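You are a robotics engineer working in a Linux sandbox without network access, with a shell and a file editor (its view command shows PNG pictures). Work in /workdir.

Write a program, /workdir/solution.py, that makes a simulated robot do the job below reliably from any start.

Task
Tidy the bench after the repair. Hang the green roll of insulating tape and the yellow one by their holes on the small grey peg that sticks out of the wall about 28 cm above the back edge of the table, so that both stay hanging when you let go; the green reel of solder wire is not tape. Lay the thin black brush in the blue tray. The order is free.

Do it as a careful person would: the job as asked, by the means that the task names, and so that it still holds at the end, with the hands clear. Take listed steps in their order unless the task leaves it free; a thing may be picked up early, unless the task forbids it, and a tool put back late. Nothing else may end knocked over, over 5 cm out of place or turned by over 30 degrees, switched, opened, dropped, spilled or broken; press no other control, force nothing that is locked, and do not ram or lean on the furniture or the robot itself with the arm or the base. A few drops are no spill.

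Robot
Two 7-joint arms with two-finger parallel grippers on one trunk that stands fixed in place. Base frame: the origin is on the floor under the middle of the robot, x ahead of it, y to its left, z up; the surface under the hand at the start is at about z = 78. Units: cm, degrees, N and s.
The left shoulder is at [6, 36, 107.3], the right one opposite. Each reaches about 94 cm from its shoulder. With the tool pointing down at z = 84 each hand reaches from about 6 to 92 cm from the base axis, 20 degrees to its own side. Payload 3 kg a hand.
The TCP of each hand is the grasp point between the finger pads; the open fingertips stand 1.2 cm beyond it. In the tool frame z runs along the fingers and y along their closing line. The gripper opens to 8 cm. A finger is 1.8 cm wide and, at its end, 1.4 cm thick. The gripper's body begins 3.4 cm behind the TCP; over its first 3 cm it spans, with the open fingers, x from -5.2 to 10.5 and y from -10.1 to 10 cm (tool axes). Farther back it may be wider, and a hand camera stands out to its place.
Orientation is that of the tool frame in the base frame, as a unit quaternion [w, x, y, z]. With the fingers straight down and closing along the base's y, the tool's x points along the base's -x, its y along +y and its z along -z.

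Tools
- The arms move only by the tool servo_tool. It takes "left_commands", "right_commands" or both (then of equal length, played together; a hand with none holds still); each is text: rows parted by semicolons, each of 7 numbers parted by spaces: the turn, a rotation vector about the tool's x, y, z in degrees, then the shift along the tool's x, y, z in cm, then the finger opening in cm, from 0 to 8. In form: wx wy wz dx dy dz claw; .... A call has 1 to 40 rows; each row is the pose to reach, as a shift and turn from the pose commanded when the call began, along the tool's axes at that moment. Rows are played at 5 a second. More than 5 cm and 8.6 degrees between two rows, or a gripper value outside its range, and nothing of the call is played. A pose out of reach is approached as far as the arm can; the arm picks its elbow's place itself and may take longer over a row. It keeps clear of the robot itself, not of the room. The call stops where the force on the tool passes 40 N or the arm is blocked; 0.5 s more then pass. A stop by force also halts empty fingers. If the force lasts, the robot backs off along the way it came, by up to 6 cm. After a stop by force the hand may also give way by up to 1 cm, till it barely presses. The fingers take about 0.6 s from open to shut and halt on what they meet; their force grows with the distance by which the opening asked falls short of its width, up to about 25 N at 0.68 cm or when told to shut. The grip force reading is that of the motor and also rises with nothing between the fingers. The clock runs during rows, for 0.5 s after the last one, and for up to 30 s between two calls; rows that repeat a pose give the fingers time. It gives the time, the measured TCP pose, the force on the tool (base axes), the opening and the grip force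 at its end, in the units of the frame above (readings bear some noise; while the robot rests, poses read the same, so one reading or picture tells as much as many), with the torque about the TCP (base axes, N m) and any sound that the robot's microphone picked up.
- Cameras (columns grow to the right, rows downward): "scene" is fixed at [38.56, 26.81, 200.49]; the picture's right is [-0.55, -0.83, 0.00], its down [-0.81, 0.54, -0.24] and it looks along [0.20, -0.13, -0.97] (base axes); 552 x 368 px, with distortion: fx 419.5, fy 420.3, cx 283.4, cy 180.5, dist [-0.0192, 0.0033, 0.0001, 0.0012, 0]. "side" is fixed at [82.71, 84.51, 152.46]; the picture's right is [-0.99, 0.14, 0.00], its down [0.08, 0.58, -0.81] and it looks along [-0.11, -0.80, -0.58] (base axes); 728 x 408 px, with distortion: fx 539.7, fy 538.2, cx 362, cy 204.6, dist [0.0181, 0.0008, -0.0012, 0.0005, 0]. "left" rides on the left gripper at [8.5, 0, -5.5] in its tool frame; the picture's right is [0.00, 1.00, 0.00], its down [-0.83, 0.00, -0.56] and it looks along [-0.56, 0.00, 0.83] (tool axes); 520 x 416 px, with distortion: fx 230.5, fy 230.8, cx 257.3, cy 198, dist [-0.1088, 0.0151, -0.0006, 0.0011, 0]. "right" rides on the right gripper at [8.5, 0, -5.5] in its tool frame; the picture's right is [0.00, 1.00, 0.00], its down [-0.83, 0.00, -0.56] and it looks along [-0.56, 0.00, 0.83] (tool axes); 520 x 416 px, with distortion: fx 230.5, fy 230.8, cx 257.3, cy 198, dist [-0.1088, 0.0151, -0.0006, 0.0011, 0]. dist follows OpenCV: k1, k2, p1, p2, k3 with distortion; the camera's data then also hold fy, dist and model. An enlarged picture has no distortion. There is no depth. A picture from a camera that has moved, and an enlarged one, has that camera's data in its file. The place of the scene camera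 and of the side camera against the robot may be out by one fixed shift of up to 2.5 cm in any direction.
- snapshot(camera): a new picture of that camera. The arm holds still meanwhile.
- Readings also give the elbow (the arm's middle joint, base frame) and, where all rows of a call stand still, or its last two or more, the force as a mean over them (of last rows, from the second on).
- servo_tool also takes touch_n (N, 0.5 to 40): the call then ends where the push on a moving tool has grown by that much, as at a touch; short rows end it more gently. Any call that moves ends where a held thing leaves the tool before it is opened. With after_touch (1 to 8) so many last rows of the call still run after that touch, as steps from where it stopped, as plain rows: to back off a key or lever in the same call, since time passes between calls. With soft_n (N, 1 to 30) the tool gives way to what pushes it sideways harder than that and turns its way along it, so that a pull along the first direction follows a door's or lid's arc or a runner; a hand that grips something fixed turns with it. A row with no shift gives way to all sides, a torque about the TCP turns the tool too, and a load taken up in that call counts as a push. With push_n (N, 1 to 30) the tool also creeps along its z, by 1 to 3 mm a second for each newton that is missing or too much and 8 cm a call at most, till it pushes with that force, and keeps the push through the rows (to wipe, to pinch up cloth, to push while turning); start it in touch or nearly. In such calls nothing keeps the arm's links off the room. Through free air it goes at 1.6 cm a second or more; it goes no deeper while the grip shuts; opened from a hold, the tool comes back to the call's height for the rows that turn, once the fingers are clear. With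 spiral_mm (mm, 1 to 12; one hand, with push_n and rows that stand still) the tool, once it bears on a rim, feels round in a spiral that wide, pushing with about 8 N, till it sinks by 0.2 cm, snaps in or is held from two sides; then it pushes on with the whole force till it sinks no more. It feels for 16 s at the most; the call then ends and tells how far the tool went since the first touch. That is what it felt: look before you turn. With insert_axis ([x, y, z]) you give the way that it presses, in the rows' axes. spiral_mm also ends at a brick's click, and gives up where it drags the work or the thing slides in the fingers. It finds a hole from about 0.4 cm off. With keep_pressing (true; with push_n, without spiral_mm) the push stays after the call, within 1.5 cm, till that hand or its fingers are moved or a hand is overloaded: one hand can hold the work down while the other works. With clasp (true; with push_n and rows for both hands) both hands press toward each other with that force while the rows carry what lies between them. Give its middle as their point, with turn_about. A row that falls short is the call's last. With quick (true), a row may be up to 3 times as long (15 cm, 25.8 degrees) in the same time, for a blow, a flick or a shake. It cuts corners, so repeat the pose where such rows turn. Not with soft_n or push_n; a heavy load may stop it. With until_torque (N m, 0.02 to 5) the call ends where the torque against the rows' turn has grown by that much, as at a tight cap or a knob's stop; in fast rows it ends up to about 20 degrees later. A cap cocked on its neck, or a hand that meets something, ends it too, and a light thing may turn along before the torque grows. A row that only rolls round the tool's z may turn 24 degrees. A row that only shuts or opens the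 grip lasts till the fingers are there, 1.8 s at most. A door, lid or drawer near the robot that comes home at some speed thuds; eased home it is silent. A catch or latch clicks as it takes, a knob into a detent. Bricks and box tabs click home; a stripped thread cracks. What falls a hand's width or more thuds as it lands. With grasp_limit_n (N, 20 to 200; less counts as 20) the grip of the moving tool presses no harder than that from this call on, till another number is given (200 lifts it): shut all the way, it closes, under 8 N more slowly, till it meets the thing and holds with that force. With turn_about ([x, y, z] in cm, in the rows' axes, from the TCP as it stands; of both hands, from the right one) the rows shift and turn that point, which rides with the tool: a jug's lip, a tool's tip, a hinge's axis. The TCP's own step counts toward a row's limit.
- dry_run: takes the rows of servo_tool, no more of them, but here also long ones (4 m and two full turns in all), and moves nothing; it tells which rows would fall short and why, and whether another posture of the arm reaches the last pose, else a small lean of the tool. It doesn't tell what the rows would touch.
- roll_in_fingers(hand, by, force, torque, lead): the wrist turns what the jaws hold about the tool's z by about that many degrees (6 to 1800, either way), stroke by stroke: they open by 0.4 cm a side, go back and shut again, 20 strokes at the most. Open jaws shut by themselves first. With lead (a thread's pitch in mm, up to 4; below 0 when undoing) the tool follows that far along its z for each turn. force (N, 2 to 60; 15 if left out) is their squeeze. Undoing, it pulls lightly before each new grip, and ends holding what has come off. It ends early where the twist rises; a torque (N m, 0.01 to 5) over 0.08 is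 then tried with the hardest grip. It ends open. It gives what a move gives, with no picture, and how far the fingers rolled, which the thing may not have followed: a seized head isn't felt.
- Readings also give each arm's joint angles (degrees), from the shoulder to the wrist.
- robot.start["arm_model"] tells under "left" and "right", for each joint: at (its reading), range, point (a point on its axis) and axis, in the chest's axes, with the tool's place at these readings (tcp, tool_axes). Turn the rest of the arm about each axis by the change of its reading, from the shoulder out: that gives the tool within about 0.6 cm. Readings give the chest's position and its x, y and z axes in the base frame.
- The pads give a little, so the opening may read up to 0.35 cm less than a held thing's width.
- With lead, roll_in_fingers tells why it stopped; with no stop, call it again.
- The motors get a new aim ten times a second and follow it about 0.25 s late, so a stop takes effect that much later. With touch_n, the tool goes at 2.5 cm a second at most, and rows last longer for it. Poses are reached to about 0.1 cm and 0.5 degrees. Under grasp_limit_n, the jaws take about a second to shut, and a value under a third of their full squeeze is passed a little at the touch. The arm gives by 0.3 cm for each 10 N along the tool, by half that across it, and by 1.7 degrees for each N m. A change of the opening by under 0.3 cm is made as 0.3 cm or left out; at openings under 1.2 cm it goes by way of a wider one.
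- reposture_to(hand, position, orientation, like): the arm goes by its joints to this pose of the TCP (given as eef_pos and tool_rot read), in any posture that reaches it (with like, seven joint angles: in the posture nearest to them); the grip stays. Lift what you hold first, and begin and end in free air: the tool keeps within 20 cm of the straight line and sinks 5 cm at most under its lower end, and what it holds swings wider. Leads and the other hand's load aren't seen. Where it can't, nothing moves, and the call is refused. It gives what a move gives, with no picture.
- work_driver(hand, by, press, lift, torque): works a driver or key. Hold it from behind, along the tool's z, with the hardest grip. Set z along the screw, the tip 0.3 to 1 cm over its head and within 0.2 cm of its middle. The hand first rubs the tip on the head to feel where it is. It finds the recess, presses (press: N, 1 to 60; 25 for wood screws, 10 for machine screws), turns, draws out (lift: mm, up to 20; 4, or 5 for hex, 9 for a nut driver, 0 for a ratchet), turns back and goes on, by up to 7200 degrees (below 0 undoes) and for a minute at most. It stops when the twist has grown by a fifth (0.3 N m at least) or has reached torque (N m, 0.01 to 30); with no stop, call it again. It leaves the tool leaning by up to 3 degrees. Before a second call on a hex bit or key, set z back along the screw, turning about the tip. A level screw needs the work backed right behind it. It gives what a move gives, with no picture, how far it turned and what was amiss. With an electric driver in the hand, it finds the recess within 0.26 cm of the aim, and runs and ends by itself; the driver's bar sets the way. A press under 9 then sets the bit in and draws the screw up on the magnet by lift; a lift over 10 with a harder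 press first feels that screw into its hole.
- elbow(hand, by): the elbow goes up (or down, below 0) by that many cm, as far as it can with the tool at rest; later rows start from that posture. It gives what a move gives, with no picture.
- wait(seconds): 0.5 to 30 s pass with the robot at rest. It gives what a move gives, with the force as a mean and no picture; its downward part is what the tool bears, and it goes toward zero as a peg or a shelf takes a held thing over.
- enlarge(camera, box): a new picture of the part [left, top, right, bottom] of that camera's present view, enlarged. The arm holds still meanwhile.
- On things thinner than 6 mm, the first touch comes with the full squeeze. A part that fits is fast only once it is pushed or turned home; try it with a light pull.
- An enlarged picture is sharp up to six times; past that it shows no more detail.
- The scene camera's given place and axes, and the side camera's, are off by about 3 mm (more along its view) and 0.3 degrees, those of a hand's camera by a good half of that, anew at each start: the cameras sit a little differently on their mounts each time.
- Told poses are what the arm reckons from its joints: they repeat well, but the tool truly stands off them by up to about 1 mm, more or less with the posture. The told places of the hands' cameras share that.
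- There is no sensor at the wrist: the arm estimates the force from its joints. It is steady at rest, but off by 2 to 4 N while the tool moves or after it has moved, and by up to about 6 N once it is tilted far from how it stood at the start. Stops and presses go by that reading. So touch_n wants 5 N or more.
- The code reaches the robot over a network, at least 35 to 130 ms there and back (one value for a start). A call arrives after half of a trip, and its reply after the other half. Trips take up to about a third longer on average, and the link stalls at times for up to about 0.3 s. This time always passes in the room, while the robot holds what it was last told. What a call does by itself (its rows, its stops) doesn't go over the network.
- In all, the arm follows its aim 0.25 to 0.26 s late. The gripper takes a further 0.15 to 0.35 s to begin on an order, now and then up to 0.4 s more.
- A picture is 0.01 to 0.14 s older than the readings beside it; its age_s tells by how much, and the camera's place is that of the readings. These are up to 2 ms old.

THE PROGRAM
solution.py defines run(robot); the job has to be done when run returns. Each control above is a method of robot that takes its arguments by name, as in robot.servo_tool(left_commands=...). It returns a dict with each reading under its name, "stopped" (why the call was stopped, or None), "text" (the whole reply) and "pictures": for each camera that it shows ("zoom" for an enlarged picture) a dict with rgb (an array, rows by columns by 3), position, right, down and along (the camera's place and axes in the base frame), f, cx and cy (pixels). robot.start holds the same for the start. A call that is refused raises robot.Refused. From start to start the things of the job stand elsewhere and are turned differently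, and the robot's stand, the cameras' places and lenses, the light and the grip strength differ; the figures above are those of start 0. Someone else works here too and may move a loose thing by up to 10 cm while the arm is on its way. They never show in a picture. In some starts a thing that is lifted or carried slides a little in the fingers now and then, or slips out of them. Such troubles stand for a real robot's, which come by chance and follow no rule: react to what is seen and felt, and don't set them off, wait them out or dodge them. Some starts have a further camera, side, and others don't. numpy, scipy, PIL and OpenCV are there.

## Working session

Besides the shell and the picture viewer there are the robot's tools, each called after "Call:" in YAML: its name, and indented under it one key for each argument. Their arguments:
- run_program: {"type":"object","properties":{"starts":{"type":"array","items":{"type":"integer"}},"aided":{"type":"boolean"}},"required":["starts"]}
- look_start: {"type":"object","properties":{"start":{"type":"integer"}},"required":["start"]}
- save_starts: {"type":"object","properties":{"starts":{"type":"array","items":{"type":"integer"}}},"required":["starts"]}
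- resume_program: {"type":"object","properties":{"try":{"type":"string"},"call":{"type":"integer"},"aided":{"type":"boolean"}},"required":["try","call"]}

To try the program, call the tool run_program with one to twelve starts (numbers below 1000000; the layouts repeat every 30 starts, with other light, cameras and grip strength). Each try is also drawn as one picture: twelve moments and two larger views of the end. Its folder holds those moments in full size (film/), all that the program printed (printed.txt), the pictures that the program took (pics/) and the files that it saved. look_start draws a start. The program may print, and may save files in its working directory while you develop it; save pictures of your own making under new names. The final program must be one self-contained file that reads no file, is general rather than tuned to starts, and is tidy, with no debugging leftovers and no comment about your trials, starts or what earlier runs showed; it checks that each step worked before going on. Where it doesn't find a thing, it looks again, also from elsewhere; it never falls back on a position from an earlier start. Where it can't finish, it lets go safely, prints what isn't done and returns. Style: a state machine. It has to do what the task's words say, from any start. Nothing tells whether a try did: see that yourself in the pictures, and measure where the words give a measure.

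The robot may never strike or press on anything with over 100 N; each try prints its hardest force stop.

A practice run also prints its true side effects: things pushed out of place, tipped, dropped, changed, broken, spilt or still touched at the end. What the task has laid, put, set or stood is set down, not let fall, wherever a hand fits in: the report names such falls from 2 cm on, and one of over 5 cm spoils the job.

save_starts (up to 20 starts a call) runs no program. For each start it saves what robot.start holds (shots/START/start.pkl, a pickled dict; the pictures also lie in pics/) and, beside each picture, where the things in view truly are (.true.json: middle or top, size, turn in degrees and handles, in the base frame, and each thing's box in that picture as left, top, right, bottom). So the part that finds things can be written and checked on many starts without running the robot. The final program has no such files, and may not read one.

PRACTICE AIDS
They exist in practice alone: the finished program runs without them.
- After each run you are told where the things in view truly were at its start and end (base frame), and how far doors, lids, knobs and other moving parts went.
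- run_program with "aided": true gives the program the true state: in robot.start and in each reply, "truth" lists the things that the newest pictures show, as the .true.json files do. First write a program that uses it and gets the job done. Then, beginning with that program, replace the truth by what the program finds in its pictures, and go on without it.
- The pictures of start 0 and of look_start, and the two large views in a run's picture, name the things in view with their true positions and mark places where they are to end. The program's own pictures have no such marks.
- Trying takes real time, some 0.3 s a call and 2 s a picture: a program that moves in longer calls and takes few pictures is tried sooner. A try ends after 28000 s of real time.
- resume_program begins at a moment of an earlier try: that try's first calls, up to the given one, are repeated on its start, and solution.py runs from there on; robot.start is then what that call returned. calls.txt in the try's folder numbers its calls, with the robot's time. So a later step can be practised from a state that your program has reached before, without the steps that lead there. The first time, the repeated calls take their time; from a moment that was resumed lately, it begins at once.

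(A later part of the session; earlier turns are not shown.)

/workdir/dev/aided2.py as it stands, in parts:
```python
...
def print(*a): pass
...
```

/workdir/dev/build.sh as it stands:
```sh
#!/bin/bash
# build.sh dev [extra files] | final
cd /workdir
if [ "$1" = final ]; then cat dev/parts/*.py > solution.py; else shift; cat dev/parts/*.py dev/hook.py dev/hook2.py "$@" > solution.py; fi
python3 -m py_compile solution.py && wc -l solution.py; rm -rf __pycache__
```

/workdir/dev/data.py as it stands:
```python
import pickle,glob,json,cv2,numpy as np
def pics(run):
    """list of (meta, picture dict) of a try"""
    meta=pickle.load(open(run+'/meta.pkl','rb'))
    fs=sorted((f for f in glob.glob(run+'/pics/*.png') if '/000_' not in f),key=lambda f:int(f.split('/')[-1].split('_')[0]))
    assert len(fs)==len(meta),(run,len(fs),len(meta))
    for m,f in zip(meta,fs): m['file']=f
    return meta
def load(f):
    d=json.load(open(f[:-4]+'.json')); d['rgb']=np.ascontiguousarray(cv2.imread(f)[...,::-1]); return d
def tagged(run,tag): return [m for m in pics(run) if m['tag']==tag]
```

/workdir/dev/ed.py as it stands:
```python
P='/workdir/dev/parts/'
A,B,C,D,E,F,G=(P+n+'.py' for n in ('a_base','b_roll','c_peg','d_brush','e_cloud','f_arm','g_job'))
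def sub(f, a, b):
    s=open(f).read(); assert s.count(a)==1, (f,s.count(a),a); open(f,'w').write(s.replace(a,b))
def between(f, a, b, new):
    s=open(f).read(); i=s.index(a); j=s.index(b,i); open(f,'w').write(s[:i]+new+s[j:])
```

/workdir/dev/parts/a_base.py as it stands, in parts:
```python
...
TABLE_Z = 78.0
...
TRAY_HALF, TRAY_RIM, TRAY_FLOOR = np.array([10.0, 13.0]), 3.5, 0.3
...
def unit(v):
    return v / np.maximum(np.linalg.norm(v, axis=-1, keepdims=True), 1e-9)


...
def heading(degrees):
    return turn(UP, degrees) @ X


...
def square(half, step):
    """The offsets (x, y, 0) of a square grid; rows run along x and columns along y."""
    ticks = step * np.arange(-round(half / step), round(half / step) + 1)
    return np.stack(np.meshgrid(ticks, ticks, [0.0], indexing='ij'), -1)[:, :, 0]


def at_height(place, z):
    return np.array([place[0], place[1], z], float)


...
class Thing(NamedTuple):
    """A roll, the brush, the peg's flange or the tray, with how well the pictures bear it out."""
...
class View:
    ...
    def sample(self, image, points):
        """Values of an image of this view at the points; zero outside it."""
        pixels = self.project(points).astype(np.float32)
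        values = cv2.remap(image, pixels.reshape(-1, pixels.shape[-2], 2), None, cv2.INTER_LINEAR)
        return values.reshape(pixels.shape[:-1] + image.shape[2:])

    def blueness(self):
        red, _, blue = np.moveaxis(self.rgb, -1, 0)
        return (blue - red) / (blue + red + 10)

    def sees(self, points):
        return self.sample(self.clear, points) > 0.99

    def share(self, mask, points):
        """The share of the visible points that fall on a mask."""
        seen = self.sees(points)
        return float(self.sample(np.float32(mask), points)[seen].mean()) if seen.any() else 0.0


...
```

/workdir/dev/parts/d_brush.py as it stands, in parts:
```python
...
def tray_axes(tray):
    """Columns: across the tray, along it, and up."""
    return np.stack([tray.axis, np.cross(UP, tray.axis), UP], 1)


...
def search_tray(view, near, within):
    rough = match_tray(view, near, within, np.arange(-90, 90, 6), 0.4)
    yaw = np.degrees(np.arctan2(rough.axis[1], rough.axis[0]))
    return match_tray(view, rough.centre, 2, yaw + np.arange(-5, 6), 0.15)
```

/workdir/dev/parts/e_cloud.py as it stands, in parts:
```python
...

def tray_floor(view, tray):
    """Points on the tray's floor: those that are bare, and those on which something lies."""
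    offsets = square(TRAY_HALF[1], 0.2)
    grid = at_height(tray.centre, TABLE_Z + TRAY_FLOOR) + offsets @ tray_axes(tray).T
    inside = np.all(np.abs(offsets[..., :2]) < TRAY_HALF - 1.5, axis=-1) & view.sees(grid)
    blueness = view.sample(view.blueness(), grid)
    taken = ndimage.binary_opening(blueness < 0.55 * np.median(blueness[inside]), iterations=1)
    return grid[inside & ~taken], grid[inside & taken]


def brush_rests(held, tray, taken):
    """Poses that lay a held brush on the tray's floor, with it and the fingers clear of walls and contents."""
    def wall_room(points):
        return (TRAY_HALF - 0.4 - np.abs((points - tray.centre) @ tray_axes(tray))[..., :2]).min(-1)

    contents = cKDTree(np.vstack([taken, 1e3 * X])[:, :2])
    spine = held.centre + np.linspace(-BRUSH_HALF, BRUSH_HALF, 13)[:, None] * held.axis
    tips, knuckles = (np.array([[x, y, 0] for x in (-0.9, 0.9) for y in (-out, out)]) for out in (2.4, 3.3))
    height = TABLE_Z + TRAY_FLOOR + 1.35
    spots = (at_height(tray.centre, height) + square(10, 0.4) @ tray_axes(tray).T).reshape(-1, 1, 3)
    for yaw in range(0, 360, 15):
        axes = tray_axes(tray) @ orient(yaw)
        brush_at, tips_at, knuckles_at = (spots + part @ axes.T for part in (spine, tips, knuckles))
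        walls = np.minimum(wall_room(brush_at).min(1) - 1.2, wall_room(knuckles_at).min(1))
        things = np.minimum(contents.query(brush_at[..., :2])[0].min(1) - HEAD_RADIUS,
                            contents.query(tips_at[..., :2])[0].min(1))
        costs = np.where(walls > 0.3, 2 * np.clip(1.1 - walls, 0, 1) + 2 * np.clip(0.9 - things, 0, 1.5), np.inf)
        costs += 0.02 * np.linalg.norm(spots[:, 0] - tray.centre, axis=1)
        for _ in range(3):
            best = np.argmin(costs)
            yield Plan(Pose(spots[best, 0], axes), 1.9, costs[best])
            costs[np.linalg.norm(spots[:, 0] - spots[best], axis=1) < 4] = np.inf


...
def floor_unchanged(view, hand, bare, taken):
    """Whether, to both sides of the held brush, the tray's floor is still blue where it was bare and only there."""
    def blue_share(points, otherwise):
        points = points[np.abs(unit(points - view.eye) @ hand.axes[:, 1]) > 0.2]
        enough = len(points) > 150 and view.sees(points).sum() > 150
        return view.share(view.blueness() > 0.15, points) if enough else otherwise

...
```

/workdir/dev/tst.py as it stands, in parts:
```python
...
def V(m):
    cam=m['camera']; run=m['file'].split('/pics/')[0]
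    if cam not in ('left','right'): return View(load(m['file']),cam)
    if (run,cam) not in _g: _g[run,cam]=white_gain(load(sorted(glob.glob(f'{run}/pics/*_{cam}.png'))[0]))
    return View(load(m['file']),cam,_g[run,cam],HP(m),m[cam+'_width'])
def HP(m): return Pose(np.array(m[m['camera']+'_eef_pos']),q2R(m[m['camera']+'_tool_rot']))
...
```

View /workdir/view/m.png

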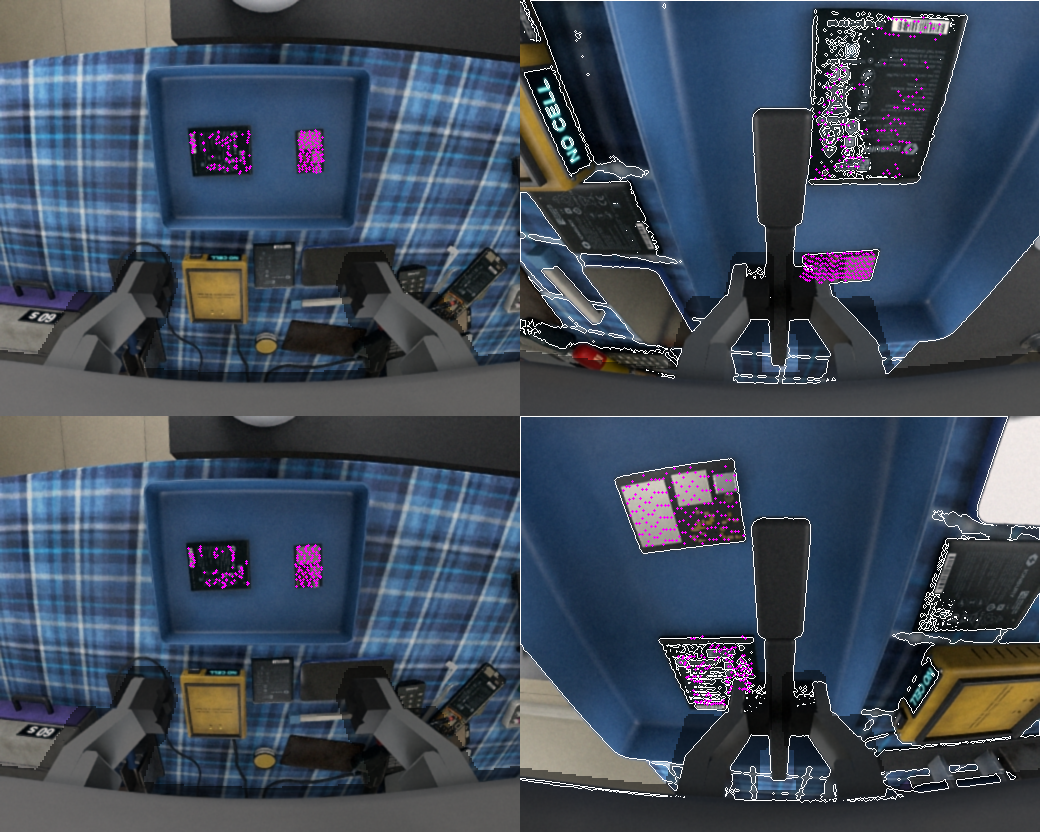

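```bash
cd /workdir; cat > dev/t7.py <<'E'
exec(open('/workdir/dev/tst.py').read())
import os
if not os.path.exists('/tmp/tray.pkl'):
  DATA=[]
  for run in sorted(glob.glob('/workdir/runs/008_*')+glob.glob('/workdir/runs/01[01]_*')):
    ms=pics(run); tv=None
    for i,m in enumerate(ms):
        if m['tag']=='find_tray' and ms[i+1]['tag']!='find_tray': tv=m
        if m['tag']=='lay_brush' and ms[i-1]['tag']=='lay_brush':
            tray=search_tray(V(tv),np.array([32,HP(tv).at[1],81.5]),10)
            DATA.append((run,tv,tuple(tray),m))
  pickle.dump(DATA,open('/tmp/tray.pkl','wb'))
DATA=pickle.load(open('/tmp/tray.pkl','rb'))
for run,tv,tray,m in DATA:
    tray=Thing(*tray); out=[]
    g=square(13,.2).reshape(-1,3); P=at_height(tray.centre,78.3)+g
    bat=(np.abs(g[:,0])<2)&(np.abs(g[:,1]+5)<3); fl=(np.abs(g[:,0])>3.6)&(np.abs(g[:,0])<8.5)&(np.abs(g[:,1])<11.5)
    for v,h in ((V(tv),None),(V(m),HP(m))):
        d=v.rgb[...,2]-v.rgb[...,0]; ok=v.sees(P)
        if h is not None: ok&=np.abs(unit(P-v.eye)@h.axes[:,1])>0.2
        s=v.sample(d,P); b=v.sample(v.blueness(),P)
        out+=[np.percentile(s[ok&fl],[2,10,50]).round().astype(int),np.percentile(s[ok&bat],[50,95]).round().astype(int) if (ok&bat).any() else None, round(float(np.percentile(b[ok&fl],3)),2),'|']
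    print(run[-11:],*out)
E
python3 dev/t7.py
```

```text
/008_start1 [49 57 71] [11 18] 0.29 | [41 46 59] [ 9 17] 0.19 |
008_start12 [61 73 94] [14 21] 0.25 | [40 46 69] [10 15] 0.18 |
008_start15 [40 46 57] [ 8 13] 0.25 | [47 52 62] [ 8 12] 0.3 |
/008_start2 [44 49 62] [10 14] 0.28 | [48 52 61] [ 9 15] 0.26 |
/008_start4 [48 57 70] [10 17] 0.28 | [56 60 72] [11 17] 0.29 |
/008_start8 [51 63 92] [15 22] 0.24 | [56 70 85] [13 23] 0.32 |
010_start13 [48 53 66] [10 16] 0.29 | [37 40 51] [ 4 14] 0.22 |
010_start19 [48 53 63] [12 15] 0.3 | [43 45 53] [11 14] 0.31 |
/010_start3 [54 68 95] [14 22] 0.27 | [45 64 95] [13 24] 0.31 |
010_start34 [55 63 94] [16 22] 0.3 | [40 52 74] [10 18] 0.33 |
010_start44 [45 52 64] [10 15] 0.32 | [39 46 55] [ 8 14] 0.3 |
/010_start5 [43 52 78] [14 18] 0.28 | [32 54 67] [ 9 19] 0.29 |
/010_start6 [41 46 55] [ 9 13] 0.29 | [22 36 47] [ 8 16] 0.23 |
/010_start7 [33 37 46] [ 8 12] 0.28 | [27 30 38] [ 5 14] 0.22 |
011_start10 [47 55 76] [13 19] 0.27 | [43 57 72] [11 19] 0.32 |
011_start11 [47 56 81] [12 21] 0.27 | [42 53 74] [10 20] 0.3 |
011_start13 [47 52 64] [10 16] 0.29 | [33 36 46] [ 4 13] 0.22 |
011_start14 [41 46 55] [ 9 11] 0.27 | [31 34 42] [3 9] 0.18 |
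011_start19 [45 50 60] [12 15] 0.31 | [37 42 53] [ 9 15] 0.26 |
011_start19 [42 46 55] [11 14] 0.31 | [41 43 49] [10 13] 0.33 |
/011_start3 [ 62  76 107] [16 26] 0.27 | [47 79 98] [12 24] 0.32 |
/011_start6 [50 57 67] [11 16] 0.29 | [25 40 52] [ 9 18] 0.24 |
/011_start9 [42 47 56] [10 14] 0.29 | [18 35 49] [ 7 11] 0.24 |
```

```bash
cd /workdir; python3 - <<'E'
exec(open('dev/ed.py').read())
between(E,"def tray_floor(","def brush_rests(",'''def floor_blue(view, floor):
    """Marks the pixels that are about as strongly blue as most points of the tray's floor."""
    strength = view.rgb[..., 2] - view.rgb[..., 0]
    seen = view.sees(floor)
    return strength > 0.42 * (np.median(view.sample(strength, floor)[seen]) if seen.any() else np.inf)


def tray_floor(view, tray):
    """Points on the tray's floor: those that are bare, and those on which something lies."""
    offsets = square(TRAY_HALF[1], 0.2)
    grid = at_height(tray.centre, TABLE_Z + TRAY_FLOOR) + offsets @ tray_axes(tray).T
    inside = np.all(np.abs(offsets[..., :2]) < TRAY_HALF - 1.5, axis=-1) & view.sees(grid)
    taken = ndimage.binary_opening(view.sample(np.float32(floor_blue(view, grid[inside])), grid) < 0.5)
    return grid[inside & ~taken], grid[inside & taken]


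''')
sub(E,"return view.share(view.blueness() > 0.15, points) if enough else otherwise","return view.share(floor_blue(view, bare), points) if enough else otherwise")
E
cat > dev/t8.py <<'E'
exec(open('/workdir/dev/tst.py').read())
DATA=pickle.load(open('/tmp/tray.pkl','rb'))
rng=np.random.default_rng(0)
for run,tv,tray,m in DATA:
    tray=Thing(*tray); bare,taken=tray_floor(V(tv),tray); v=V(m); h=HP(m); out=[]
    for P in (bare,taken):
        P=P[np.abs(unit(P-v.eye)@h.axes[:,1])>0.2]
        out+= [int(v.sees(P).sum()), round(v.share(floor_blue(v,bare),P),2)]
    passed=[sum(floor_unchanged(v,h,bare+d*heading(a),taken+d*heading(a)) for a in range(0,360,30)) for d in (0.5,1,2,3,5,8)]
    print(run[-11:],len(taken),out,passed)
E
python3 dev/t8.py
```

```text
/008_start1 1882 [4613, 0.97, 1670, 0.01] [12, 12, 1, 0, 0, 0]
008_start12 1865 [4639, 0.98, 1564, 0.01] [12, 12, 3, 0, 0, 0]
008_start15 1902 [3989, 0.99, 987, 0.09] [12, 12, 1, 0, 0, 0]
/008_start2 1873 [3966, 0.97, 1040, 0.05] [12, 12, 1, 0, 0, 0]
/008_start4 1865 [3981, 0.99, 1220, 0.06] [12, 12, 3, 0, 0, 0]
/008_start8 1894 [3994, 0.98, 1482, 0.05] [12, 12, 3, 0, 0, 0]
010_start13 1899 [4261, 0.98, 1442, 0.02] [12, 12, 5, 0, 0, 0]
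010_start19 1875 [4517, 0.97, 1338, 0.02] [12, 12, 3, 0, 0, 0]
/010_start3 1894 [4205, 0.95, 1462, 0.02] [12, 10, 4, 0, 0, 0]
010_start34 1881 [4163, 0.99, 1443, 0.04] [12, 12, 4, 0, 0, 0]
010_start44 1881 [4090, 0.97, 1586, 0.01] [12, 12, 2, 0, 0, 0]
/010_start5 1880 [4113, 0.95, 1573, 0.03] [12, 10, 3, 0, 0, 0]
/010_start6 1882 [4050, 0.94, 1462, 0.02] [12, 9, 4, 0, 0, 0]
/010_start7 1826 [4211, 0.97, 1404, 0.02] [12, 12, 3, 0, 0, 0]
011_start10 1818 [4269, 0.99, 1460, 0.02] [12, 12, 2, 0, 0, 0]
011_start11 1870 [4179, 0.98, 1490, 0.05] [12, 12, 1, 0, 0, 0]
011_start13 1897 [4161, 0.98, 1472, 0.02] [12, 12, 4, 0, 0, 0]
011_start14 1824 [4247, 0.99, 1326, 0.14] [12, 12, 6, 0, 0, 0]
011_start19 1879 [4170, 0.95, 1457, 0.01] [12, 11, 4, 0, 0, 0]
011_start19 1892 [4502, 0.97, 1326, 0.01] [12, 12, 3, 0, 0, 0]
/011_start3 1917 [4143, 0.95, 1620, 0.03] [12, 9, 3, 0, 0, 0]
/011_start6 1882 [4170, 0.94, 1465, 0.03] [12, 9, 4, 0, 0, 0]
/011_start9 1876 [4449, 0.94, 1319, 0.01] [12, 9, 4, 0, 0, 0]
```

```bash
cd /workdir; bash dev/build.sh dev
```

```text
1448 solution.py
```

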